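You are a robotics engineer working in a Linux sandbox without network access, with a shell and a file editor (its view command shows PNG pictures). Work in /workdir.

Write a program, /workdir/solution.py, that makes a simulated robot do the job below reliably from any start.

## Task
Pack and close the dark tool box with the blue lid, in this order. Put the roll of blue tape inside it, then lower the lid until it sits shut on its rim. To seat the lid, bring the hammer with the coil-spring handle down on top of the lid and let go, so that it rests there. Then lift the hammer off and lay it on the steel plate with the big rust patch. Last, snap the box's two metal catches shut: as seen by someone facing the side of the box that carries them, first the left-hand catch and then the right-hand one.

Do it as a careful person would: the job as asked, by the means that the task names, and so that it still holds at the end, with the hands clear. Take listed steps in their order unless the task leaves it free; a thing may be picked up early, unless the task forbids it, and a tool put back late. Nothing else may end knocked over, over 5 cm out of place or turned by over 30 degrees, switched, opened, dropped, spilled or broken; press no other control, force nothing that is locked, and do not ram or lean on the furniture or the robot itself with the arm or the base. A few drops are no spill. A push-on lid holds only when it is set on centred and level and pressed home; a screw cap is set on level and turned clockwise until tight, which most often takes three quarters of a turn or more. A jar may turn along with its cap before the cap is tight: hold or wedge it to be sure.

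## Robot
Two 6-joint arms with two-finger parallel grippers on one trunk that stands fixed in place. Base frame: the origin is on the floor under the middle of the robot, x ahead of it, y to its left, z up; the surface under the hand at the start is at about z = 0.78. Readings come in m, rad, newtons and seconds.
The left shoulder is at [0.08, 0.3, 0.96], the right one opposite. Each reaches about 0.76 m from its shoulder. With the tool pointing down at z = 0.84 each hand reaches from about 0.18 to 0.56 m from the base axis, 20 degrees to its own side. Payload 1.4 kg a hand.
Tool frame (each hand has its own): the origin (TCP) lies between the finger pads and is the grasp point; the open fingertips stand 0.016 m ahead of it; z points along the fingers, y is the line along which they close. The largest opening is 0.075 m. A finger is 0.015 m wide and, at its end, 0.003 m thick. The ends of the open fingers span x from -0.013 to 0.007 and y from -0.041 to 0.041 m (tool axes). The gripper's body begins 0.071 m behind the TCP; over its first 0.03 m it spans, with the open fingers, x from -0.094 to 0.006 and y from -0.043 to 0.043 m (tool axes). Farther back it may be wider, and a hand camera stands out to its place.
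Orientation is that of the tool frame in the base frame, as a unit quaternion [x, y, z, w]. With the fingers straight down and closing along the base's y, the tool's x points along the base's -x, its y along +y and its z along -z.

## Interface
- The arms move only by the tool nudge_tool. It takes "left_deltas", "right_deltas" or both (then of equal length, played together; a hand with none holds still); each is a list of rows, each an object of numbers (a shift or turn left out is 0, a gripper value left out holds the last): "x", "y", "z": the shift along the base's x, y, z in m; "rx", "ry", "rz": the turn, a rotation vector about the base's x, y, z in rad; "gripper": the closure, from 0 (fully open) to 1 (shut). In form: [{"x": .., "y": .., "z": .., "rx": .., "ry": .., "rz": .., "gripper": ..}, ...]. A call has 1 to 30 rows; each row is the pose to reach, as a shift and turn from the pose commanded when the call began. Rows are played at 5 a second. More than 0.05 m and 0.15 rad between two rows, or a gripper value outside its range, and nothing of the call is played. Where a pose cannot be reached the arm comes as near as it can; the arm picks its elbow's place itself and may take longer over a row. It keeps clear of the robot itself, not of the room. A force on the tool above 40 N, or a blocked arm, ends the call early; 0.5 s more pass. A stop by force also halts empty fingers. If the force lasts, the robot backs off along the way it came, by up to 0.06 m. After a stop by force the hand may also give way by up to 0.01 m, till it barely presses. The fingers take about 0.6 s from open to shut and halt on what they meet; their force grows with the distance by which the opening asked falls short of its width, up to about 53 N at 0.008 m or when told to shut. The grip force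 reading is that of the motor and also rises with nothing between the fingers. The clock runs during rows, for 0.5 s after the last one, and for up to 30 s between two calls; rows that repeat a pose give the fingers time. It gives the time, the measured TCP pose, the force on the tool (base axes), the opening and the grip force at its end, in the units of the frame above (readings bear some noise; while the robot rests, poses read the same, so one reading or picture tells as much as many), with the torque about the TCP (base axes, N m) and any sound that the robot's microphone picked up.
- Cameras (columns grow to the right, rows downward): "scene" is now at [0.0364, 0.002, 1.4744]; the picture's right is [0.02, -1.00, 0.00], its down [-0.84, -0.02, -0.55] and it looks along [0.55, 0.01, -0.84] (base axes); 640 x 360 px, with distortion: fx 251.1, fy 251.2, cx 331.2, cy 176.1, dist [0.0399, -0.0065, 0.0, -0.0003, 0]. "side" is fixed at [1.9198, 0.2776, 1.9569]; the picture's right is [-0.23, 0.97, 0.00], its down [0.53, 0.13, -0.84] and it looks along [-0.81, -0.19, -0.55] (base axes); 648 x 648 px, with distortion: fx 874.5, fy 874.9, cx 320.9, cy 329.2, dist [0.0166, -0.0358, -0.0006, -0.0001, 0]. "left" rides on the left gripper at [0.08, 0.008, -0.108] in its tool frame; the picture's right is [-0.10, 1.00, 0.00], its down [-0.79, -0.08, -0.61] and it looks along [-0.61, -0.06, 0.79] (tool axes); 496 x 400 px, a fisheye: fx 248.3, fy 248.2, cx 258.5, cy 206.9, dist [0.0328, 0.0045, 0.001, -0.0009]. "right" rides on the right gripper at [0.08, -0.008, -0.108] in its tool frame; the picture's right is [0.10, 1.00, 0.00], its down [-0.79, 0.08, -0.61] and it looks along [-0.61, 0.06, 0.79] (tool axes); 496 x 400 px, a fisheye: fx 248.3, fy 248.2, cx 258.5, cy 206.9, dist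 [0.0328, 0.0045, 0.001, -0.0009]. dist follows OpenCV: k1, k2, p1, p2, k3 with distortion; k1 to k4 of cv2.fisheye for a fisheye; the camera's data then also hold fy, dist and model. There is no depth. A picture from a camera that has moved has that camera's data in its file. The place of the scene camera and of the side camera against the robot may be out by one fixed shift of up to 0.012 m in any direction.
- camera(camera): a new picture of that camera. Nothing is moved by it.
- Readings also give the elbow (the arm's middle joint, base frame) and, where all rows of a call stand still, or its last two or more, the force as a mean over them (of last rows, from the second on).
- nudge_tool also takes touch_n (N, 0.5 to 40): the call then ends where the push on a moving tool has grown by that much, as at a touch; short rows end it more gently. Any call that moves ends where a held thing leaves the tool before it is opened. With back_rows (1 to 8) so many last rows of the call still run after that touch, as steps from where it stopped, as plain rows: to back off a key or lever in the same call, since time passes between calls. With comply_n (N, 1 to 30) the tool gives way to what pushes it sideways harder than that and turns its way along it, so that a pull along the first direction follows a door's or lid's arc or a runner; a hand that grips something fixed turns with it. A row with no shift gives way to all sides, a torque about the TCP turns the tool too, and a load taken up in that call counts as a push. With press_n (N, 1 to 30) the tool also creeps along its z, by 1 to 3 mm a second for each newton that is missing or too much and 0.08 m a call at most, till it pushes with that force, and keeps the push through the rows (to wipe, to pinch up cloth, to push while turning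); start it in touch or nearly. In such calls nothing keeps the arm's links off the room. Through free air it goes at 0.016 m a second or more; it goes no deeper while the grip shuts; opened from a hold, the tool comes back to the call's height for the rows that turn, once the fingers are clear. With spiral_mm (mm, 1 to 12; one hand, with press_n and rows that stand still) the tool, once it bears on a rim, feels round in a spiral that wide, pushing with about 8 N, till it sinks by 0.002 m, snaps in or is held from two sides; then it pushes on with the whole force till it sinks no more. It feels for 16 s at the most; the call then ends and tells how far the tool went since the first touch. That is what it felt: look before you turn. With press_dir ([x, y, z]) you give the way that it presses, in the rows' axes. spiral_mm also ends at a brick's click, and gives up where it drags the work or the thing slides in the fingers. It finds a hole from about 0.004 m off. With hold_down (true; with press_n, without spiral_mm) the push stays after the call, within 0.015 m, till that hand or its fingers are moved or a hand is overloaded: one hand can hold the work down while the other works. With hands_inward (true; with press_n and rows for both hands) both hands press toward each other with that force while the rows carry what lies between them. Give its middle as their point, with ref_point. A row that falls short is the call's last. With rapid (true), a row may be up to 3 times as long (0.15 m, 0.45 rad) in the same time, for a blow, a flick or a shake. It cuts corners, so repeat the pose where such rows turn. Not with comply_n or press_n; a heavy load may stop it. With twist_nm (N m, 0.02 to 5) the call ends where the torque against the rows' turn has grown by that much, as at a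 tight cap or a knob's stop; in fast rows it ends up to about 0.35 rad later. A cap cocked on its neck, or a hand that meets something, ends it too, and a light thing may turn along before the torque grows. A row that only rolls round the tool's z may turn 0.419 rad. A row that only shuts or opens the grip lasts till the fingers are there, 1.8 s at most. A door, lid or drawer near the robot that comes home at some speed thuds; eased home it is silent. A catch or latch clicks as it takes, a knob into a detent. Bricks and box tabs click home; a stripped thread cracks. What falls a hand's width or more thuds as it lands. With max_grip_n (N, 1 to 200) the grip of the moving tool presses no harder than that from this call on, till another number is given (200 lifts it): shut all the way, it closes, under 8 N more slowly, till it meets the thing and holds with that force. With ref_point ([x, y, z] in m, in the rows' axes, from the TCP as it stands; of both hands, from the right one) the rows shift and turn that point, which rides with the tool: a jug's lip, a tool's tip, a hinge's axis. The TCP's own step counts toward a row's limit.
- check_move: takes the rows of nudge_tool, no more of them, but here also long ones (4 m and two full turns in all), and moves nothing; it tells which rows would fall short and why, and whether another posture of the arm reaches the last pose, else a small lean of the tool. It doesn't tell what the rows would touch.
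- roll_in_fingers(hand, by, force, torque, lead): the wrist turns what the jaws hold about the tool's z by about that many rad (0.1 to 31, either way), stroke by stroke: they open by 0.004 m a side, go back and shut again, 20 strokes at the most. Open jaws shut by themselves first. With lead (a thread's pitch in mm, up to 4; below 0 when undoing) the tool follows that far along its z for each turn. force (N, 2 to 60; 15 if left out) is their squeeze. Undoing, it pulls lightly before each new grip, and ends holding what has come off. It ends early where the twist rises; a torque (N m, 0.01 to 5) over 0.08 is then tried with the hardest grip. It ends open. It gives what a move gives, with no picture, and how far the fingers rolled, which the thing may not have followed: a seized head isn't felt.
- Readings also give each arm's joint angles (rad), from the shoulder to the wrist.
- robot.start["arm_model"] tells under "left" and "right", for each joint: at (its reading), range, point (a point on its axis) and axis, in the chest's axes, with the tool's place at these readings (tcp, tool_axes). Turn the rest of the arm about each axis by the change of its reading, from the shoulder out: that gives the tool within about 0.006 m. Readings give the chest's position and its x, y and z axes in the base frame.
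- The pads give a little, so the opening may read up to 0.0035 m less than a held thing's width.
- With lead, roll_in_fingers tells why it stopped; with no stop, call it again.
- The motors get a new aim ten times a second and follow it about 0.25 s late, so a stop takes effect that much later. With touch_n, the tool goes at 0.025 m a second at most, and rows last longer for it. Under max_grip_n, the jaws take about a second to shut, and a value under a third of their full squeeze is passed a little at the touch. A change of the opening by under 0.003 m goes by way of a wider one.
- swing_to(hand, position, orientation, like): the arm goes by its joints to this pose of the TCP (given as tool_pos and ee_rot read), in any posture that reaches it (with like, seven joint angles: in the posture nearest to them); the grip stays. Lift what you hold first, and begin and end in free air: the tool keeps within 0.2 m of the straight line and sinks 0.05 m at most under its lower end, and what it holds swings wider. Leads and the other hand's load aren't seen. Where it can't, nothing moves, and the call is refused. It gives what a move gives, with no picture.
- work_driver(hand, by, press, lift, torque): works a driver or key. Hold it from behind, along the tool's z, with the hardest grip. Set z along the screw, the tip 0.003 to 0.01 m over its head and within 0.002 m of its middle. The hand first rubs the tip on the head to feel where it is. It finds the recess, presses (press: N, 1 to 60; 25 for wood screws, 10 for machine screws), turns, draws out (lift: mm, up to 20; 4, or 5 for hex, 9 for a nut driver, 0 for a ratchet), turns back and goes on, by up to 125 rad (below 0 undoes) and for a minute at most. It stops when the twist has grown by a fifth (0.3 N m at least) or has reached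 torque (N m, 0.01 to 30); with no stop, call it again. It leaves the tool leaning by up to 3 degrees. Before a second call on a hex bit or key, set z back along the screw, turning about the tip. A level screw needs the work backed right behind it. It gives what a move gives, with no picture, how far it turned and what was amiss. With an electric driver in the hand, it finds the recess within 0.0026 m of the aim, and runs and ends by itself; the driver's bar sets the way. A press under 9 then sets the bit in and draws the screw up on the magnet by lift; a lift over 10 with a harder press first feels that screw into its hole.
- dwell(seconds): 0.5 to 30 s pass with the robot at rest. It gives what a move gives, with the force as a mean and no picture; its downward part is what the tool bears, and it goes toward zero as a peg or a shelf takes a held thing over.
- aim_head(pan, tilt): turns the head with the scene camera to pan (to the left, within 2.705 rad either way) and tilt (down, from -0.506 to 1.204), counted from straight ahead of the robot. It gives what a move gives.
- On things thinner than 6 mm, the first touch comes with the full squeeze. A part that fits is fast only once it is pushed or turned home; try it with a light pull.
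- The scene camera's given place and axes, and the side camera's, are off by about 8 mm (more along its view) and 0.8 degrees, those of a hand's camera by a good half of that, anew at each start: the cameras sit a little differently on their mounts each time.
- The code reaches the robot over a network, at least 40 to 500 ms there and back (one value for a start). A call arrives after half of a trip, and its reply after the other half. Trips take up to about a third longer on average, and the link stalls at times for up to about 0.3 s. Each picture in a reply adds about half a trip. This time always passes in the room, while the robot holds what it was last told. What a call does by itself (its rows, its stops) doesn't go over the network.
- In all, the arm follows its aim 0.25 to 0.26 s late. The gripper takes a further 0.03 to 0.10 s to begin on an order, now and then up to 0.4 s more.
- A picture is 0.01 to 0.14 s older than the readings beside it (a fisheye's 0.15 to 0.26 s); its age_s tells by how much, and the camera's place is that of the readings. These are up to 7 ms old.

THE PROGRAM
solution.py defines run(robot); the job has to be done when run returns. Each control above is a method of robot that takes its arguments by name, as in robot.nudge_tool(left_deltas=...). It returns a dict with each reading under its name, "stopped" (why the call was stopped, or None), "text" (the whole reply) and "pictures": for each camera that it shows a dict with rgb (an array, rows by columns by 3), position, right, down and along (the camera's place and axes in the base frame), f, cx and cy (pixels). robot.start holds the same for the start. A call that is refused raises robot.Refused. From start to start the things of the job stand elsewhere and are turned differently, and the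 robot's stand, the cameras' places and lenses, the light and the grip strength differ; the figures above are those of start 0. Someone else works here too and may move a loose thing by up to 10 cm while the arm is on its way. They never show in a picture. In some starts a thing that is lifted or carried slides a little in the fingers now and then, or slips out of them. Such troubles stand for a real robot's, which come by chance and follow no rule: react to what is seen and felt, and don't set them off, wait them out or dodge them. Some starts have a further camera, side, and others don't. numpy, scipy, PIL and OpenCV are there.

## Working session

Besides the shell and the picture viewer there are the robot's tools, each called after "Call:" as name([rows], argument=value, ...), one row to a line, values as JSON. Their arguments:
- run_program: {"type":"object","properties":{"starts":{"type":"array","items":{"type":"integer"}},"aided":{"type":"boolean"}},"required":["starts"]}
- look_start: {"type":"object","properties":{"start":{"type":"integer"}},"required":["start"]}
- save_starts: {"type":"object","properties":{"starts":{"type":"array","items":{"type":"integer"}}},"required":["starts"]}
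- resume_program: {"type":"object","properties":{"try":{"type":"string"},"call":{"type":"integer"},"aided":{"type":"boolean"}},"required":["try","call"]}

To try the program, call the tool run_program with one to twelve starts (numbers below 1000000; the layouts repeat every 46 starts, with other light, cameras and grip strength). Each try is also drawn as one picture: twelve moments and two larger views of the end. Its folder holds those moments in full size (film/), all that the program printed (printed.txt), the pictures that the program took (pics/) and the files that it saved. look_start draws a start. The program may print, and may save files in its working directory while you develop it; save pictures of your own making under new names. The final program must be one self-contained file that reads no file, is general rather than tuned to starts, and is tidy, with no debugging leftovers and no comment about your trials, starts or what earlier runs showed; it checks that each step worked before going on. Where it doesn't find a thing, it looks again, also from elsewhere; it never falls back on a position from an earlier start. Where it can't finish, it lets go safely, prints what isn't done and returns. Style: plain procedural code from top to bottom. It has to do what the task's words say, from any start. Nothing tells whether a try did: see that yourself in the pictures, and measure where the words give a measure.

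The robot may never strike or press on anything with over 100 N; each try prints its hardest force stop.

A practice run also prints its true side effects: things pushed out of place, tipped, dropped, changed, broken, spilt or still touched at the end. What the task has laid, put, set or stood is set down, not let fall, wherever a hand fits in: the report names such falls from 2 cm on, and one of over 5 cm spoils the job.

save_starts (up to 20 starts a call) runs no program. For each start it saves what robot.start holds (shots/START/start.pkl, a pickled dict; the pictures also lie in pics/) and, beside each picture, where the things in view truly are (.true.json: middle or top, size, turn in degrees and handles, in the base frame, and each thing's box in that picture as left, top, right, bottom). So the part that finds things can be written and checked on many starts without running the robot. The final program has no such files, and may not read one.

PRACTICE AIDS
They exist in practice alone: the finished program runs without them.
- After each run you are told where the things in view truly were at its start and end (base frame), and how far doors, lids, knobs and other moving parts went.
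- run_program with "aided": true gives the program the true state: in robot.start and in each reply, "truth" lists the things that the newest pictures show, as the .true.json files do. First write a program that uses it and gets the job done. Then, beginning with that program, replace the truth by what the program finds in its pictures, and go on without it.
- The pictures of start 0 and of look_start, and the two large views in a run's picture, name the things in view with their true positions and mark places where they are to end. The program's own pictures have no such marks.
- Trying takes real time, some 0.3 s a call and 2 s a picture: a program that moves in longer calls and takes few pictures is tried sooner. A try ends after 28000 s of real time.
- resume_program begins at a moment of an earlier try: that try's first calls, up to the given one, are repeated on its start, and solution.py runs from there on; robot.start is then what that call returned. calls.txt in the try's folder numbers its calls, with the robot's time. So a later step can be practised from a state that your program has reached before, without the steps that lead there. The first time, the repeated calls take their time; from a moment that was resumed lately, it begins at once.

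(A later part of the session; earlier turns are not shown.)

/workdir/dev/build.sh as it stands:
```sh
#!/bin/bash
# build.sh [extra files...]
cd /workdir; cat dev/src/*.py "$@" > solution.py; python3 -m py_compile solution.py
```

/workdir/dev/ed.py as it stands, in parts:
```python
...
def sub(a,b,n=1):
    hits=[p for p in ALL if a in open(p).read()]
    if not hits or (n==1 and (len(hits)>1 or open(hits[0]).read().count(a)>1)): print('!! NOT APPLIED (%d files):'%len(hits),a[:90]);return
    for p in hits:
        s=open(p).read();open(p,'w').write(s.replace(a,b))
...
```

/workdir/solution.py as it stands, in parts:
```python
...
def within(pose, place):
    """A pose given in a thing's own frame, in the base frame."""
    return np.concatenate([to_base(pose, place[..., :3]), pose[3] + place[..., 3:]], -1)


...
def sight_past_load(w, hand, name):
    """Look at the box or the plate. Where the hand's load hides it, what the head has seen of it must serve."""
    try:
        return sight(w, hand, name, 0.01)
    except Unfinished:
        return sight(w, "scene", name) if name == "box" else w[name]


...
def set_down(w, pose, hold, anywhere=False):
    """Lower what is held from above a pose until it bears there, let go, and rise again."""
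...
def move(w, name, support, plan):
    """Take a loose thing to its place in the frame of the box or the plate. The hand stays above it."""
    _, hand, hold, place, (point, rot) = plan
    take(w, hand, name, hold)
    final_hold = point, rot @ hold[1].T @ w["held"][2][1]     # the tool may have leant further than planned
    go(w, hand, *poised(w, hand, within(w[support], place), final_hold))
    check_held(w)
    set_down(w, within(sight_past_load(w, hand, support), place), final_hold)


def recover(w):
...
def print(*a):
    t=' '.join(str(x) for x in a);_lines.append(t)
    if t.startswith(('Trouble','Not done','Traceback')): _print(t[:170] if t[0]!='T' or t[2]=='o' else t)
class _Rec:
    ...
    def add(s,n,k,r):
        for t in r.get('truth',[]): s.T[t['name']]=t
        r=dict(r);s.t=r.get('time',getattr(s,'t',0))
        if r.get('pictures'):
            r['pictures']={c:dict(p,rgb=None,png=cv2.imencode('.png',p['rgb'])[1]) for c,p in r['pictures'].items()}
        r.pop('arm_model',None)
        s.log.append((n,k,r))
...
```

```bash
cd /workdir; cat > /tmp/e.py <<'E'
exec(open('/workdir/dev/ed.py').read())
sub('''    set_down(w, within(sight_past_load(w, hand, support), place), final_hold)
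''','''    set_down(w, within(sight_past_load(w, hand, support), place), final_hold)
    w[name] = within(w[support], place)                       # at its true height, without the hand's error
''')
E
python /tmp/e.py; dev/build.sh; awk 'length>120{print FNR": "length": "$0}' solution.py; python -m pyflakes solution.py 2>&1 | head; python - <<'E'
import re,ast
s=open('/workdir/solution.py').read()
names=set()
for n in ast.parse(s).body:
    if isinstance(n,ast.Assign):
        for t in n.targets: names|={x.id for x in ast.walk(t) if isinstance(x,ast.Name)}
    if isinstance(n,ast.FunctionDef): names.add(n.name)
for n in sorted(names):
    c=len(re.findall(r'\b%s\b'%n,s))
    if c<2: print('unused',n)
E
cat > dev/t_moves.py <<'E'
import pickle,glob,numpy as np
for path in sorted(glob.glob('/workdir/runs/*/log.pkl')):
    log=pickle.load(open(path,'rb'));L={};shut=-99;out=[]
    for i,(n,k,r) in enumerate(log):
        for t in r.get('truth',[]):
            if 'centre' not in t or 'lid' in t['name'] or 'catch' in t['name']: continue
            c=np.array(t['centre']);p=L.get(t['name'])
            if p is not None and np.linalg.norm(c[:2]-p[1][:2])>0.02 and abs(c[2]-p[1][2])<0.004 and c[2]<0.87:
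                gripped=any(0.004<rr.get(h+'_width',1)<0.022 and rr.get(h+'_finger_force',0)>10 for _,_,rr in log[p[0]:i+1] for h in('left','right'))
                if not gripped or t['name'] not in('masking tape','chipping hammer'): out.append('%s #%d-%d %.0fmm'%(t['name'],p[0],i,np.linalg.norm(c[:2]-p[1][:2])*1000))
            L[t['name']]=(i,c)
    if out: print(path.split('/')[-2],out)
E
python dev/t_moves.py
```

```text
133: 121:     """Differential evolution within bounds; cost maps rows of parameters to their costs. Gives the best row and cost."""
290: 122:     """Add to a picture its cues (brightness, blueness, redness, roughness) and the mask of what the robot leaves free."""
392: 121:     doubt tells how well each part of the pose is known. Gives the pose, its share of edges that are met, and the change.
468: 122:             best = (np.r_[to_base(np.r_[middle, yaw], stack(offsets[column], offsets[row], 0)), yaw], rating[row, column])
519: 123:             parts.append(visible(eye, strew(eye, line[:-1], line[1:], pivot + 0.022 * Z, expected, step / 3), [top, body]))
535: 121:     small = cv2.resize(np.dstack([pic["cues"] - bench_colour(pic), pic["free"]]), None, None, 0.25, 0.25, cv2.INTER_AREA)
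659: 122:     pose, rating = scan(pic, middle + PLATE_HEIGHT * Z, radius, np.radians(np.arange(0, 180, 7.5)), maps_of, judge, 0.004)
761: 125:             + 0.3 * np.exp(-excess(free[..., body].min(-1)) / 0.02) + 0.3 * np.exp(-excess(height[..., body].min(-1)) / 0.03)
980: 126:         return (visit_cost(w, hand, w["tape"], hold, blocks, OPENING["tape"]) + 0.2 * rows[:, 1] ** 2 + 5 * np.abs(rows[:, 4])
985: 126:         row, value = minimise(cost, [side, -0.45, -3.6, -0.12, -0.025, -2.4], [side, 0.8, 3.6, 0.1, 0.025, 2.4], 60, 60, 1800)
1051: 124:     sides = ConvexHull(np.vstack([w["bench"], to_base(w["hammer"], hammer_line()), to_base(w["box"], body_solid())])[:, :2])
1065: 123:     """The hammer's way onto the plate, with its middle and its point of balance near the plate's, by choice lengthwise."""
1075: 124:     shares = [np.interp(angle, [0, 0.7, LID_AJAR, LID_OPEN], knots) for knots in ([0, 0, 0, 1], [0, 0, 1, 0], [1, 0, 0, 0])]
1096: 121:     """The tool's places, from a standoff on, and its axes, for the foremost corner of its fingertips to follow a stroke.
1126: 123:     """The least angle, of a few degrees, by which the box must be turned for the left hand to get at a catch with ease."""
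1466: 121:         w["leverage"] += 0.007                    # after a jam the next stroke runs farther out, after a miss farther in
python3.13: No module named pyflakes
unused wrap
004_start19 ['small bolt #0-0 40mm', 'small bolt #0-1 40mm', 'small bolt #1-1 40mm', 'tube offcut #1-2 87mm', 'small bolt #1-2 40mm', 'small bolt #2-2 40mm', 'tube offcut #2-2 87mm', 'tube offcut #2-2 96mm', 'tube offcut #2-3 76mm', 'small bolt #2-3 40mm', 'small bolt #3-3 40mm', 'tube offcut #3-3 87mm', 'tube offcut #3-3 96mm', 'tube offcut #3-4 76mm', 'small bolt #4-4 40mm', 'tube offcut #4-4 87mm', 'tube offcut #4-4 96mm', 'tube offcut #4-5 76mm', 'small bolt #4-5 40mm', 'small bolt #5-5 40mm', 'tube offcut #5-5 76mm', 'tube offcut #5-6 76mm', 'small bolt #5-6 40mm', 'small bolt #6-6 40mm', 'tube offcut #6-6 76mm', 'tube offcut #6-7 76mm', 'small bolt #6-7 40mm', 'tube offcut #7-7 76mm', 'small bolt #7-7 40mm', 'tube offcut #7-8 76mm', 'tube offcut #8-8 76mm', 'tube offcut #8-9 76mm', 'tube offcut #9-9 76mm', 'tube offcut #9-10 76mm', 'tube offcut #10-10 76mm', 'tube offcut #10-23 76mm', 'tube offcut #27-27 87mm', 'tube offcut #27-27 96mm', 'tube offcut #27-28 76mm', 'tube offcut #28-28 87mm', 'tube offcut #28-28 96mm', 'tube offcut #28-29 76mm', 'tube offcut #29-29 87mm', 'tube offcut #29-29 96mm']
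005_start19 ['small bolt #0-0 40mm', 'small bolt #19-19 40mm', 'small bolt #19-20 40mm', 'small bolt #20-20 40mm', 'tube offcut #20-21 87mm', 'tube offcut #21-21 76mm', 'tube offcut #21-22 76mm', 'tube offcut #22-22 76mm', 'tube offcut #22-23 76mm', 'tube offcut #23-23 76mm', 'tube offcut #23-24 76mm', 'small bolt #20-24 40mm', 'tube offcut #24-24 87mm', 'tube offcut #24-24 96mm', 'tube offcut #24-25 76mm', 'tube offcut #25-25 87mm', 'tube offcut #25-25 96mm', 'tube offcut #25-26 76mm', 'tube offcut #26-26 87mm', 'tube offcut #26-26 96mm', 'tube offcut #26-27 76mm', 'tube offcut #27-27 87mm', 'tube offcut #27-27 96mm', 'tube offcut #27-28 76mm', 'tube offcut #28-28 87mm', 'tube offcut #28-28 96mm', 'tube offcut #28-29 76mm', 'tube offcut #29-29 87mm', 'tube offcut #29-29 96mm', 'tube offcut #29-30 76mm', 'tube offcut #30-30 87mm', 'tube offcut #30-30 96mm', 'small bolt #30-30 40mm', 'tube offcut #30-31 96mm', 'tube offcut #31-31 87mm', 'tube offcut #31-31 76mm', 'small bolt #30-31 40mm', 'small bolt #31-31 40mm', 'tube offcut #31-32 96mm', 'tube offcut #32-32 87mm', 'tube offcut #32-32 76mm', 'small bolt #31-32 40mm', 'small bolt #32-32 40mm', 'tube offcut #32-33 96mm', 'tube offcut #33-33 87mm', 'tube offcut #33-33 76mm', 'tube offcut #33-34 96mm', 'tube offcut #34-34 87mm', 'tube offcut #34-34 76mm', 'tube offcut #34-35 96mm', 'tube offcut #35-35 87mm', 'tube offcut #35-35 76mm', 'tube offcut #35-36 96mm', 'tube offcut #36-36 87mm', 'tube offcut #36-36 76mm', 'tube offcut #36-37 96mm', 'tube offcut #37-37 87mm', 'tube offcut #37-37 76mm', 'tube offcut #37-38 96mm', 'tube offcut #38-38 87mm', 'tube offcut #38-38 76mm', 'tube offcut #38-39 96mm', 'tube offcut #39-39 87mm', 'tube offcut #39-39 76mm', 'tube offcut #39-40 96mm', 'tube offcut #40-40 87mm', 'tube offcut #40-40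 76mm', 'tube offcut #40-41 76mm', 'tube offcut #41-41 76mm', 'tube offcut #41-41 96mm', 'tube offcut #41-42 87mm', 'tube offcut #42-42 76mm', 'tube offcut #42-42 96mm', 'tube offcut #42-43 87mm', 'tube offcut #43-43 76mm', 'tube offcut #43-43 96mm', 'tube offcut #43-44 87mm', 'tube offcut #44-44 76mm', 'tube offcut #44-44 96mm']
006_start8 ['tube offcut #0-0 87mm', 'small bolt #0-0 40mm', 'tube offcut #0-0 96mm', 'tube offcut #0-1 76mm', 'tube offcut #1-1 87mm', 'small bolt #1-1 40mm', 'tube offcut #1-1 96mm', 'small bolt #1-2 40mm', 'small bolt #2-2 40mm', 'tube offcut #1-2 76mm', 'tube offcut #2-2 76mm', 'small bolt #2-3 40mm', 'small bolt #3-3 40mm', 'tube offcut #2-3 76mm', 'tube offcut #3-3 76mm', 'small bolt #3-4 40mm', 'small bolt #4-4 40mm', 'tube offcut #3-4 76mm', 'tube offcut #4-4 76mm', 'small bolt #5-5 40mm', 'tube offcut #4-5 76mm', 'tube offcut #5-5 76mm', 'small bolt #5-6 40mm', 'small bolt #6-6 40mm', 'tube offcut #5-6 76mm', 'tube offcut #6-6 76mm', 'small bolt #6-7 40mm', 'small bolt #7-7 40mm', 'tube offcut #6-7 76mm', 'tube offcut #7-7 76mm', 'small bolt #7-8 40mm', 'small bolt #8-8 40mm', 'tube offcut #7-8 76mm', 'tube offcut #8-8 76mm', 'small bolt #8-9 40mm', 'small bolt #9-9 40mm', 'tube offcut #8-9 76mm', 'tube offcut #9-9 76mm', 'small bolt #9-10 40mm', 'small bolt #10-10 40mm', 'tube offcut #9-10 76mm', 'tube offcut #10-10 76mm', 'small bolt #10-11 40mm', 'small bolt #11-11 40mm', 'tube offcut #10-11 76mm', 'tube offcut #11-11 76mm', 'small bolt #11-12 40mm', 'small bolt #12-12 40mm', 'tube offcut #11-12 76mm', 'tube offcut #12-12 76mm', 'small bolt #13-13 40mm', 'tube offcut #12-13 76mm', 'tube offcut #13-13 76mm', 'small bolt #13-14 40mm', 'small bolt #14-14 40mm', 'tube offcut #13-14 76mm', 'tube offcut #14-14 76mm', 'small bolt #14-15 40mm',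 'small bolt #15-15 40mm', 'tube offcut #14-15 76mm', 'tube offcut #15-15 87mm', 'tube offcut #15-15 96mm', 'small bolt #15-16 40mm', 'small bolt #16-16 40mm', 'tube offcut #15-16 76mm', 'tube offcut #16-16 87mm', 'tube offcut #16-16 96mm', 'small bolt #16-17 40mm', 'small bolt #17-17 40mm', 'tube offcut #16-17 76mm', 'tube offcut #17-17 87mm', 'small bolt #17-18 40mm', 'small bolt #18-18 40mm', 'tube offcut #17-18 87mm', 'tube offcut #18-18 87mm', 'small bolt #18-19 40mm', 'small bolt #19-19 40mm', 'tube offcut #18-19 87mm', 'tube offcut #19-19 87mm', 'small bolt #19-20 40mm', 'small bolt #20-20 40mm', 'tube offcut #19-20 87mm', 'tube offcut #20-20 87mm', 'small bolt #20-21 40mm', 'small bolt #21-21 40mm', 'tube offcut #20-21 87mm', 'tube offcut #21-21 87mm', 'small bolt #21-22 40mm', 'small bolt #22-22 40mm', 'tube offcut #21-22 87mm', 'tube offcut #22-22 87mm', 'small bolt #22-23 40mm', 'small bolt #23-23 40mm', 'tube offcut #22-23 87mm', 'tube offcut #23-23 87mm', 'small bolt #23-24 40mm', 'small bolt #24-24 40mm', 'small bolt #24-25 40mm', 'small bolt #25-25 40mm', 'small bolt #25-26 40mm', 'small bolt #26-26 40mm', 'small bolt #26-27 40mm', 'small bolt #27-27 40mm', 'small bolt #27-28 40mm', 'small bolt #28-28 40mm', 'small bolt #28-29 40mm', 'small bolt #29-29 40mm', 'small bolt #29-30 40mm', 'small bolt #30-30 40mm', 'small bolt #30-31 40mm', 'small bolt #31-31 40mm', 'small bolt #31-32 40mm', 'small bolt #32-32 40mm', 'small bolt #32-33 40mm', 'small bolt #33-33 40mm', 'small bolt #33-34 40mm', 'small bolt #34-34 40mm', 'small bolt #34-35 40mm', 'small bolt #35-35 40mm']
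007_start20 ['small bolt #0-0 40mm', 'small bolt #0-1 40mm', 'small bolt #1-1 40mm', 'small bolt #1-2 40mm', 'small bolt #2-2 40mm', 'small bolt #2-3 40mm', 'small bolt #3-3 40mm', 'small bolt #3-4 40mm', 'small bolt #4-4 40mm', 'small bolt #4-5 40mm', 'small bolt #5-5 40mm', 'small bolt #5-6 40mm', 'small bolt #6-6 40mm', 'small bolt #6-7 40mm', 'small bolt #7-7 40mm', 'small bolt #8-8 40mm', 'small bolt #8-9 40mm', 'small bolt #9-9 40mm', 'small bolt #9-10 40mm', 'small bolt #10-10 40mm', 'small bolt #10-11 40mm', 'small bolt #11-11 40mm', 'small bolt #11-12 40mm', 'small bolt #12-12 40mm', 'small bolt #12-13 40mm', 'small bolt #13-13 40mm', 'small bolt #13-14 40mm', 'small bolt #14-14 40mm', 'small bolt #14-15 40mm', 'small bolt #15-15 40mm', 'small bolt #16-16 40mm', 'small bolt #17-17 40mm', 'small bolt #17-18 40mm', 'small bolt #18-18 40mm', 'small bolt #18-19 40mm', 'small bolt #19-19 40mm', 'small bolt #19-20 40mm', 'small bolt #20-20 40mm', 'small bolt #20-21 40mm', 'small bolt #21-21 40mm', 'small bolt #21-22 40mm', 'small bolt #22-22 40mm', 'small bolt #23-23 40mm', 'small bolt #23-24 40mm', 'small bolt #24-24 40mm', 'small bolt #24-25 40mm', 'small bolt #25-25 40mm', 'small bolt #25-26 40mm', 'small bolt #26-26 40mm', 'small bolt #26-27 40mm', 'small bolt #27-27 40mm', 'small bolt #27-28 40mm', 'small bolt #28-28 40mm', 'small bolt #28-29 40mm', 'small bolt #29-29 40mm', 'small bolt #29-30 40mm', 'small bolt #30-30 40mm', 'small bolt #30-31 40mm', 'small bolt #31-31 40mm', 'small bolt #31-32 40mm', 'small bolt #32-32 40mm', 'small bolt #33-33 40mm', 'small bolt #33-34 40mm', 'small bolt #34-34 40mm', 'small bolt #34-35 40mm', 'small bolt #35-35 40mm', 'small bolt #35-36 40mm', 'small bolt #36-36 40mm', 'small bolt #37-37 40mm', 'small bolt #37-38 40mm', 'small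 bolt #38-38 40mm', 'small bolt #38-39 40mm', 'small bolt #39-39 40mm', 'small bolt #40-40 40mm', 'small bolt #40-41 40mm', 'small bolt #41-41 40mm', 'small bolt #41-42 40mm', 'fibre sanding disc #42-42 52mm', 'chipping hammer #42-43 29mm', 'fibre sanding disc #42-43 57mm', 'fibre sanding disc #43-43 52mm', 'fibre sanding disc #43-44 57mm', 'small bolt #44-45 40mm', 'small bolt #45-45 40mm', 'small bolt #45-46 40mm', 'small bolt #46-46 40mm', 'small bolt #46-47 40mm', 'small bolt #47-47 40mm', 'small bolt #47-48 40mm', 'small bolt #48-48 40mm', 'small bolt #48-49 40mm', 'small bolt #49-49 40mm', 'small bolt #49-50 40mm', 'small bolt #50-50 40mm', 'small bolt #50-51 40mm', 'small bolt #51-51 40mm', 'small bolt #51-52 40mm', 'small bolt #52-52 40mm', 'small bolt #52-53 40mm', 'small bolt #53-53 40mm', 'small bolt #53-54 40mm', 'small bolt #54-54 40mm', 'small bolt #54-55 40mm', 'small bolt #55-55 40mm', 'small bolt #55-56 40mm', 'small bolt #56-56 40mm', 'small bolt #56-57 40mm', 'small bolt #57-57 40mm', 'small bolt #57-58 40mm', 'small bolt #58-58 40mm', 'small bolt #58-59 40mm', 'small bolt #59-59 40mm', 'small bolt #59-60 40mm', 'small bolt #60-60 40mm', 'small bolt #60-61 40mm', 'small bolt #61-61 40mm', 'small bolt #61-62 40mm', 'small bolt #62-62 40mm', 'small bolt #62-63 40mm', 'small bolt #63-63 40mm', 'small bolt #63-64 40mm', 'small bolt #64-64 40mm', 'small bolt #64-65 40mm', 'small bolt #65-65 40mm', 'small bolt #65-66 40mm', 'small bolt #66-66 40mm', 'small bolt #66-67 40mm', 'small bolt #67-67 40mm', 'small bolt #67-68 40mm', 'small bolt #68-68 40mm', 'small bolt #68-69 40mm', 'small bolt #69-69 40mm', 'small bolt #69-70 40mm', 'small bolt #70-70 40mm', 'small bolt #70-71 40mm', 'small bolt #71-71 40mm', 'small bolt #71-72 40mm', 'small bolt #72-72 40mm', 'small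 bolt #72-73 40mm', 'small bolt #73-73 40mm', 'small bolt #73-74 40mm', 'small bolt #74-74 40mm', 'small bolt #74-75 40mm', 'small bolt #75-75 40mm', 'small bolt #75-76 40mm', 'small bolt #76-76 40mm', 'small bolt #76-77 40mm', 'small bolt #77-77 40mm', 'small bolt #77-78 40mm', 'small bolt #78-78 40mm', 'small bolt #78-79 40mm', 'small bolt #79-79 40mm', 'small bolt #79-80 40mm', 'small bolt #80-80 40mm', 'small bolt #80-81 40mm', 'small bolt #81-81 40mm', 'small bolt #81-82 40mm', 'small bolt #82-82 40mm', 'small bolt #82-83 40mm', 'small bolt #83-83 40mm', 'small bolt #83-84 40mm', 'small bolt #84-84 40mm', 'small bolt #84-85 40mm', 'small bolt #85-85 40mm', 'small bolt #85-86 40mm', 'small bolt #86-86 40mm', 'small bolt #86-87 40mm', 'small bolt #87-87 40mm', 'small bolt #87-88 40mm', 'small bolt #88-88 40mm', 'small bolt #88-89 40mm', 'small bolt #89-89 40mm', 'small bolt #89-90 40mm', 'small bolt #90-90 40mm', 'small bolt #90-91 40mm', 'small bolt #91-91 40mm', 'small bolt #91-92 40mm', 'small bolt #92-92 40mm', 'small bolt #92-93 40mm', 'small bolt #93-93 40mm', 'small bolt #93-94 40mm', 'small bolt #94-94 40mm', 'small bolt #94-95 40mm', 'small bolt #95-95 40mm', 'small bolt #95-96 40mm', 'small bolt #96-96 40mm', 'small bolt #96-97 40mm', 'small bolt #97-97 40mm', 'small bolt #97-98 40mm', 'small bolt #98-98 40mm', 'small bolt #98-99 40mm', 'small bolt #99-99 40mm', 'small bolt #99-100 40mm', 'small bolt #100-100 40mm', 'small bolt #100-101 40mm', 'small bolt #101-101 40mm', 'small bolt #101-102 40mm', 'small bolt #102-102 40mm', 'small bolt #102-103 40mm', 'small bolt #103-103 40mm', 'small bolt #103-104 40mm', 'small bolt #104-104 40mm', 'small bolt #104-105 40mm', 'small bolt #105-105 40mm', 'small bolt #105-106 40mm', 'small bolt #106-106 40mm', 'small bolt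 #106-107 40mm', 'small bolt #107-107 40mm', 'small bolt #107-108 40mm', 'small bolt #108-108 40mm']
008_start20 ['small bolt #0-0 40mm', 'small bolt #0-1 40mm', 'small bolt #1-1 40mm', 'small bolt #1-2 40mm', 'small bolt #2-2 40mm', 'small bolt #2-3 40mm', 'small bolt #3-3 40mm', 'small bolt #3-4 40mm', 'small bolt #4-4 40mm', 'small bolt #4-5 40mm', 'small bolt #5-5 40mm', 'small bolt #6-6 40mm', 'small bolt #6-7 40mm', 'small bolt #7-7 40mm', 'small bolt #7-8 40mm', 'small bolt #8-8 40mm', 'small bolt #8-9 40mm', 'small bolt #9-9 40mm', 'small bolt #9-10 40mm', 'small bolt #10-10 40mm', 'small bolt #10-11 40mm', 'small bolt #11-11 40mm', 'small bolt #11-12 40mm', 'small bolt #12-12 40mm', 'small bolt #12-13 40mm', 'small bolt #13-13 40mm', 'small bolt #13-14 40mm', 'small bolt #14-14 40mm', 'small bolt #14-15 40mm', 'small bolt #15-15 40mm', 'small bolt #15-16 40mm', 'small bolt #16-16 40mm', 'small bolt #17-17 40mm', 'small bolt #18-18 40mm', 'small bolt #18-19 40mm', 'small bolt #19-19 40mm', 'small bolt #19-20 40mm', 'small bolt #20-20 40mm', 'small bolt #20-21 40mm', 'small bolt #21-21 40mm', 'small bolt #21-22 40mm', 'small bolt #22-22 40mm', 'small bolt #22-23 40mm', 'small bolt #23-23 40mm', 'small bolt #23-24 40mm', 'small bolt #24-24 40mm', 'small bolt #24-25 40mm', 'small bolt #25-25 40mm', 'small bolt #25-26 40mm', 'fibre sanding disc #30-30 52mm', 'fibre sanding disc #30-31 57mm', 'fibre sanding disc #31-31 52mm', 'fibre sanding disc #31-32 57mm', 'fibre sanding disc #32-32 52mm', 'fibre sanding disc #32-33 57mm', 'fibre sanding disc #33-33 52mm', 'fibre sanding disc #33-34 57mm', 'fibre sanding disc #34-34 52mm', 'fibre sanding disc #34-35 57mm', 'small bolt #41-41 40mm', 'small bolt #41-42 40mm', 'small bolt #42-42 40mm', 'small bolt #42-43 40mm', 'small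 bolt #43-43 40mm', 'small bolt #43-44 40mm', 'fibre sanding disc #44-44 52mm', 'fibre sanding disc #44-45 57mm', 'fibre sanding disc #45-45 52mm', 'fibre sanding disc #45-46 57mm', 'small bolt #47-47 40mm', 'small bolt #47-48 40mm', 'small bolt #48-48 40mm', 'small bolt #49-49 40mm', 'small bolt #49-50 40mm', 'small bolt #50-50 40mm', 'small bolt #50-51 40mm', 'small bolt #51-51 40mm', 'small bolt #51-52 40mm', 'small bolt #52-52 40mm', 'small bolt #52-53 40mm', 'small bolt #53-53 40mm', 'small bolt #53-54 40mm', 'small bolt #54-54 40mm', 'small bolt #54-55 40mm', 'small bolt #55-55 40mm', 'small bolt #55-56 40mm', 'small bolt #56-56 40mm', 'small bolt #56-57 40mm', 'small bolt #57-57 40mm', 'small bolt #57-58 40mm', 'small bolt #58-58 40mm', 'small bolt #58-59 40mm', 'small bolt #59-59 40mm', 'small bolt #59-60 40mm', 'small bolt #60-60 40mm', 'small bolt #60-61 40mm', 'small bolt #61-61 40mm', 'small bolt #61-62 40mm', 'small bolt #62-62 40mm', 'small bolt #62-63 40mm', 'small bolt #63-63 40mm', 'small bolt #64-64 40mm', 'small bolt #64-65 40mm', 'small bolt #65-65 40mm', 'small bolt #65-66 40mm', 'small bolt #66-66 40mm', 'small bolt #66-67 40mm', 'small bolt #67-67 40mm', 'small bolt #68-68 40mm', 'small bolt #68-69 40mm', 'small bolt #69-69 40mm', 'small bolt #69-70 40mm', 'small bolt #70-70 40mm', 'small bolt #70-71 40mm', 'small bolt #71-71 40mm', 'small bolt #71-72 40mm', 'small bolt #72-72 40mm', 'small bolt #72-73 40mm', 'small bolt #73-73 40mm', 'small bolt #73-74 40mm', 'small bolt #74-74 40mm', 'small bolt #74-75 40mm', 'small bolt #75-75 40mm', 'small bolt #75-76 40mm', 'small bolt #76-76 40mm', 'small bolt #76-77 40mm', 'small bolt #77-77 40mm', 'small bolt #77-78 40mm', 'small bolt #78-78 40mm', 'small bolt #78-79 40mm', 'small bolt #79-79 40mm', 'small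 bolt #79-80 40mm', 'small bolt #80-80 40mm', 'small bolt #80-81 40mm', 'small bolt #81-81 40mm', 'small bolt #81-82 40mm', 'small bolt #82-82 40mm', 'small bolt #82-83 40mm', 'small bolt #83-83 40mm', 'small bolt #83-84 40mm', 'small bolt #84-84 40mm', 'small bolt #84-85 40mm', 'small bolt #85-85 40mm', 'small bolt #85-86 40mm', 'small bolt #86-86 40mm', 'small bolt #86-87 40mm', 'small bolt #87-87 40mm', 'small bolt #87-88 40mm', 'small bolt #88-88 40mm', 'small bolt #88-89 40mm', 'small bolt #89-89 40mm', 'small bolt #89-90 40mm', 'small bolt #90-90 40mm', 'small bolt #90-91 40mm', 'small bolt #91-91 40mm']
< truncated lines 24-86 >
...t #81-81 96mm', 'tube offcut #81-82 87mm', 'small bolt #81-82 40mm', 'small bolt #82-82 40mm', 'tube offcut #82-82 76mm', 'tube offcut #82-82 96mm', 'tube offcut #82-83 87mm', 'small bolt #82-83 40mm', 'small bolt #83-83 40mm', 'tube offcut #83-83 76mm', 'tube offcut #83-83 96mm', 'tube offcut #83-84 87mm', 'small bolt #83-84 40mm', 'small bolt #84-84 40mm', 'tube offcut #84-84 76mm', 'tube offcut #84-84 96mm', 'tube offcut #84-85 87mm', 'small bolt #84-85 40mm', 'tube offcut #85-85 76mm', 'small bolt #85-85 40mm', 'tube offcut #85-85 96mm', 'tube offcut #85-86 87mm', 'small bolt #85-86 40mm', 'tube offcut #86-86 76mm', 'small bolt #86-86 40mm', 'tube offcut #86-86 96mm', 'tube offcut #86-87 87mm', 'tube offcut #87-87 76mm', 'small bolt #86-87 40mm', 'small bolt #87-87 40mm', 'tube offcut #87-87 96mm', 'small bolt #87-88 40mm', 'small bolt #88-88 40mm', 'tube offcut #87-88 87mm', 'small bolt #88-89 40mm', 'small bolt #89-89 40mm', 'small bolt #89-90 40mm', 'small bolt #90-90 40mm', 'small bolt #90-91 40mm', 'small bolt #91-91 40mm', 'small bolt #91-92 40mm', 'small bolt #92-92 40mm', 'fibre sanding disc #92-92 57mm', 'small bolt #92-93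 40mm', 'small bolt #93-93 40mm', 'fibre sanding disc #92-93 52mm', 'fibre sanding disc #93-93 57mm', 'small bolt #93-94 40mm', 'small bolt #94-94 40mm', 'fibre sanding disc #93-94 52mm', 'small bolt #94-95 40mm', 'small bolt #95-95 40mm', 'small bolt #95-96 40mm', 'small bolt #96-96 40mm', 'small bolt #96-97 40mm', 'small bolt #97-97 40mm', 'small bolt #97-98 40mm', 'small bolt #98-98 40mm', 'fibre sanding disc #98-98 57mm', 'small bolt #98-99 40mm', 'small bolt #99-99 40mm', 'fibre sanding disc #98-99 52mm', 'fibre sanding disc #99-99 57mm', 'small bolt #99-100 40mm', 'small bolt #100-100 40mm', 'fibre sanding disc #99-100 52mm', 'small bolt #100-101 40mm', 'small bolt #101-101 40mm', 'small bolt #101-102 40mm', 'small bolt #102-102 40mm', 'small bolt #102-103 40mm', 'small bolt #103-103 40mm', 'small bolt #103-104 40mm', 'small bolt #104-104 40mm', 'fibre sanding disc #104-104 57mm', 'small bolt #104-105 40mm', 'small bolt #105-105 40mm', 'fibre sanding disc #104-105 52mm', 'fibre sanding disc #105-105 57mm', 'small bolt #105-106 40mm', 'small bolt #106-106 40mm', 'fibre sanding disc #105-106 52mm', 'fibre sanding disc #106-106 57mm', 'small bolt #106-107 40mm', 'small bolt #107-107 40mm', 'fibre sanding disc #106-107 52mm', 'fibre sanding disc #107-107 57mm', 'small bolt #107-108 40mm', 'small bolt #108-108 40mm', 'fibre sanding disc #107-108 52mm', 'fibre sanding disc #108-108 57mm', 'small bolt #108-109 40mm', 'small bolt #109-109 40mm', 'fibre sanding disc #108-109 52mm', 'fibre sanding disc #109-109 57mm', 'small bolt #109-110 40mm', 'small bolt #110-110 40mm', 'fibre sanding disc #109-110 52mm', 'fibre sanding disc #110-110 57mm', 'small bolt #110-111 40mm', 'small bolt #111-111 40mm', 'fibre sanding disc #110-111 52mm', 'small bolt #111-112 40mm', 'small bolt #112-112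 40mm', 'small bolt #112-113 40mm', 'small bolt #113-113 40mm', 'small bolt #113-114 40mm', 'small bolt #114-114 40mm', 'small bolt #114-115 40mm', 'small bolt #115-115 40mm', 'fibre sanding disc #115-115 57mm', 'small bolt #115-116 40mm', 'small bolt #116-116 40mm', 'fibre sanding disc #115-116 52mm', 'fibre sanding disc #116-116 57mm', 'small bolt #116-117 40mm', 'small bolt #117-117 40mm', 'fibre sanding disc #116-117 52mm', 'fibre sanding disc #117-117 57mm', 'small bolt #117-118 40mm', 'small bolt #118-118 40mm', 'fibre sanding disc #117-118 52mm', 'fibre sanding disc #118-118 57mm', 'small bolt #118-119 40mm', 'small bolt #119-119 40mm', 'fibre sanding disc #118-119 52mm', 'fibre sanding disc #119-119 57mm', 'small bolt #119-120 40mm', 'small bolt #120-120 40mm', 'fibre sanding disc #119-120 52mm', 'fibre sanding disc #120-120 57mm', 'small bolt #120-121 40mm', 'small bolt #121-121 40mm', 'fibre sanding disc #120-121 52mm', 'fibre sanding disc #121-121 57mm', 'small bolt #121-122 40mm', 'small bolt #122-122 40mm', 'fibre sanding disc #121-122 52mm', 'fibre sanding disc #122-122 57mm', 'small bolt #122-123 40mm', 'small bolt #123-123 40mm', 'fibre sanding disc #122-123 52mm', 'fibre sanding disc #123-123 57mm', 'small bolt #123-124 40mm', 'small bolt #124-124 40mm', 'fibre sanding disc #123-124 52mm', 'fibre sanding disc #124-124 57mm', 'small bolt #124-125 40mm', 'small bolt #125-125 40mm', 'fibre sanding disc #124-125 52mm', 'fibre sanding disc #125-125 57mm', 'small bolt #125-126 40mm', 'small bolt #126-126 40mm', 'fibre sanding disc #125-126 52mm', 'fibre sanding disc #126-126 57mm', 'small bolt #126-127 40mm', 'small bolt #127-127 40mm', 'fibre sanding disc #126-127 52mm', 'fibre sanding disc #127-127 57mm', 'small bolt #127-128 40mm', 'small bolt #128-128 40mm',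 'fibre sanding disc #127-128 52mm', 'fibre sanding disc #128-128 57mm', 'small bolt #128-129 40mm', 'small bolt #129-129 40mm', 'fibre sanding disc #128-129 52mm', 'fibre sanding disc #129-129 57mm', 'small bolt #129-130 40mm', 'small bolt #130-130 40mm', 'fibre sanding disc #129-130 52mm', 'fibre sanding disc #130-130 57mm', 'small bolt #130-131 40mm', 'small bolt #131-131 40mm', 'fibre sanding disc #130-131 52mm', 'fibre sanding disc #131-131 57mm', 'small bolt #131-132 40mm', 'small bolt #132-132 40mm', 'fibre sanding disc #131-132 52mm', 'fibre sanding disc #132-132 57mm', 'small bolt #132-133 40mm', 'small bolt #133-133 40mm', 'fibre sanding disc #132-133 52mm', 'fibre sanding disc #133-133 57mm', 'small bolt #133-134 40mm', 'small bolt #134-134 40mm', 'fibre sanding disc #133-134 52mm', 'fibre sanding disc #134-134 57mm', 'small bolt #134-135 40mm', 'small bolt #135-135 40mm', 'fibre sanding disc #134-135 52mm', 'fibre sanding disc #135-135 57mm', 'small bolt #135-136 40mm', 'small bolt #136-136 40mm', 'fibre sanding disc #135-136 52mm', 'fibre sanding disc #136-136 57mm', 'small bolt #136-137 40mm', 'small bolt #137-137 40mm', 'fibre sanding disc #136-137 52mm', 'small bolt #137-138 40mm', 'small bolt #138-138 40mm', 'small bolt #138-139 40mm', 'small bolt #139-139 40mm', 'small bolt #139-140 40mm', 'small bolt #140-140 40mm', 'small bolt #140-141 40mm', 'small bolt #141-141 40mm', 'small bolt #141-142 40mm', 'small bolt #142-142 40mm', 'small bolt #142-143 40mm', 'small bolt #143-143 40mm', 'small bolt #143-144 40mm', 'small bolt #144-144 40mm', 'fibre sanding disc #144-144 57mm', 'small bolt #144-145 40mm', 'small bolt #145-145 40mm', 'fibre sanding disc #144-145 52mm', 'fibre sanding disc #145-145 57mm', 'small bolt #145-146 40mm', 'small bolt #146-146 40mm',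 'fibre sanding disc #145-146 52mm', 'fibre sanding disc #146-146 57mm', 'small bolt #146-147 40mm', 'small bolt #147-147 40mm', 'fibre sanding disc #146-147 52mm', 'fibre sanding disc #147-147 57mm', 'small bolt #147-148 40mm', 'small bolt #148-148 40mm', 'fibre sanding disc #147-148 52mm', 'fibre sanding disc #148-148 57mm', 'small bolt #148-149 40mm', 'small bolt #149-149 40mm', 'fibre sanding disc #148-149 52mm', 'fibre sanding disc #149-149 57mm', 'small bolt #149-150 40mm', 'small bolt #150-150 40mm', 'fibre sanding disc #149-150 52mm', 'fibre sanding disc #150-150 57mm', 'small bolt #150-151 40mm', 'small bolt #151-151 40mm', 'fibre sanding disc #150-151 52mm', 'fibre sanding disc #151-151 57mm', 'small bolt #151-152 40mm', 'small bolt #152-152 40mm', 'fibre sanding disc #151-152 52mm', 'fibre sanding disc #152-152 57mm', 'small bolt #152-153 40mm', 'small bolt #153-153 40mm', 'fibre sanding disc #152-153 52mm', 'fibre sanding disc #153-153 57mm', 'small bolt #153-154 40mm', 'small bolt #154-154 40mm', 'fibre sanding disc #153-154 52mm', 'fibre sanding disc #154-154 57mm', 'small bolt #154-155 40mm', 'small bolt #155-155 40mm', 'fibre sanding disc #154-155 52mm', 'fibre sanding disc #155-155 57mm', 'small bolt #155-156 40mm', 'small bolt #156-156 40mm', 'tube offcut #156-156 87mm', 'tube offcut #156-156 96mm', 'fibre sanding disc #155-156 52mm', 'small bolt #156-157 40mm', 'tube offcut #156-157 76mm', 'small bolt #157-157 40mm', 'tube offcut #157-157 87mm', 'tube offcut #157-157 96mm', 'tube offcut #157-158 76mm', 'small bolt #157-158 40mm', 'tube offcut #158-158 87mm', 'small bolt #158-158 40mm', 'tube offcut #158-158 96mm', 'tube offcut #158-159 76mm', 'small bolt #158-159 40mm', 'tube offcut #159-159 87mm', 'small bolt #159-159 40mm', 'tube offcut #159-159 96mm',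 'tube offcut #159-160 76mm', 'small bolt #159-160 40mm', 'tube offcut #160-160 87mm', 'small bolt #160-160 40mm', 'tube offcut #160-160 96mm', 'tube offcut #160-161 76mm', 'small bolt #160-161 40mm', 'tube offcut #161-161 87mm', 'small bolt #161-161 40mm', 'tube offcut #161-161 96mm', 'tube offcut #161-162 76mm', 'small bolt #161-162 40mm', 'tube offcut #162-162 87mm', 'small bolt #162-162 40mm', 'tube offcut #162-162 96mm', 'tube offcut #162-163 76mm', 'small bolt #162-163 40mm', 'tube offcut #163-163 87mm', 'small bolt #163-163 40mm', 'tube offcut #163-163 96mm', 'tube offcut #163-164 76mm', 'small bolt #163-164 40mm', 'tube offcut #164-164 87mm', 'small bolt #164-164 40mm', 'tube offcut #164-164 96mm', 'small bolt #164-165 40mm', 'small bolt #165-165 40mm', 'tube offcut #164-165 76mm', 'small bolt #165-166 40mm', 'small bolt #166-166 40mm', 'small bolt #166-167 40mm', 'small bolt #167-167 40mm', 'small bolt #167-168 40mm', 'small bolt #168-168 40mm', 'small bolt #168-169 40mm', 'small bolt #169-169 40mm', 'small bolt #169-170 40mm', 'small bolt #170-170 40mm', 'tube offcut #175-175 76mm', 'tube offcut #175-176 76mm', 'tube offcut #176-176 76mm', 'tube offcut #176-177 76mm', 'tube offcut #177-177 76mm', 'tube offcut #177-178 76mm', 'tube offcut #178-178 76mm', 'tube offcut #178-178 96mm', 'tube offcut #178-179 87mm', 'tube offcut #179-179 76mm', 'tube offcut #179-180 76mm', 'tube offcut #180-180 76mm', 'tube offcut #180-180 96mm', 'tube offcut #180-181 87mm', 'tube offcut #181-181 76mm', 'tube offcut #181-181 96mm', 'tube offcut #181-182 87mm', 'tube offcut #182-182 76mm', 'tube offcut #182-182 96mm', 'tube offcut #182-183 87mm', 'tube offcut #183-183 76mm', 'tube offcut #183-183 96mm', 'tube offcut #183-184 87mm', 'tube offcut #184-184 76mm', 'tube offcut #184-184 96mm',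 'tube offcut #184-185 87mm', 'tube offcut #185-185 76mm', 'tube offcut #185-185 96mm', 'tube offcut #185-186 87mm', 'tube offcut #186-186 76mm', 'tube offcut #186-187 76mm', 'tube offcut #187-187 76mm', 'tube offcut #187-188 76mm', 'tube offcut #188-188 76mm', 'tube offcut #188-189 76mm', 'tube offcut #189-189 76mm', 'tube offcut #189-190 76mm', 'tube offcut #190-190 76mm', 'tube offcut #190-191 76mm', 'tube offcut #191-191 76mm', 'tube offcut #191-191 96mm', 'tube offcut #191-192 87mm', 'tube offcut #192-192 76mm', 'tube offcut #192-192 96mm', 'tube offcut #192-193 87mm', 'tube offcut #193-193 76mm', 'tube offcut #193-193 96mm', 'tube offcut #193-194 87mm', 'tube offcut #194-194 76mm', 'tube offcut #194-194 96mm', 'tube offcut #194-195 87mm', 'tube offcut #195-195 76mm', 'tube offcut #195-195 96mm', 'tube offcut #195-196 87mm', 'tube offcut #196-196 76mm', 'tube offcut #196-196 96mm', 'tube offcut #196-197 87mm', 'tube offcut #197-197 76mm', 'tube offcut #197-197 96mm', 'tube offcut #197-198 87mm', 'tube offcut #198-198 76mm', 'tube offcut #198-198 96mm', 'tube offcut #198-199 87mm', 'tube offcut #199-199 76mm', 'tube offcut #199-199 96mm', 'tube offcut #199-200 87mm', 'tube offcut #200-200 76mm', 'tube offcut #200-200 96mm', 'tube offcut #200-201 87mm', 'tube offcut #201-201 76mm', 'tube offcut #201-201 96mm', 'tube offcut #201-202 87mm', 'tube offcut #202-202 76mm', 'tube offcut #202-202 96mm', 'tube offcut #202-203 87mm', 'tube offcut #203-203 76mm', 'tube offcut #203-203 96mm', 'tube offcut #203-204 87mm', 'tube offcut #204-204 76mm', 'fibre sanding disc #204-204 52mm']
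```

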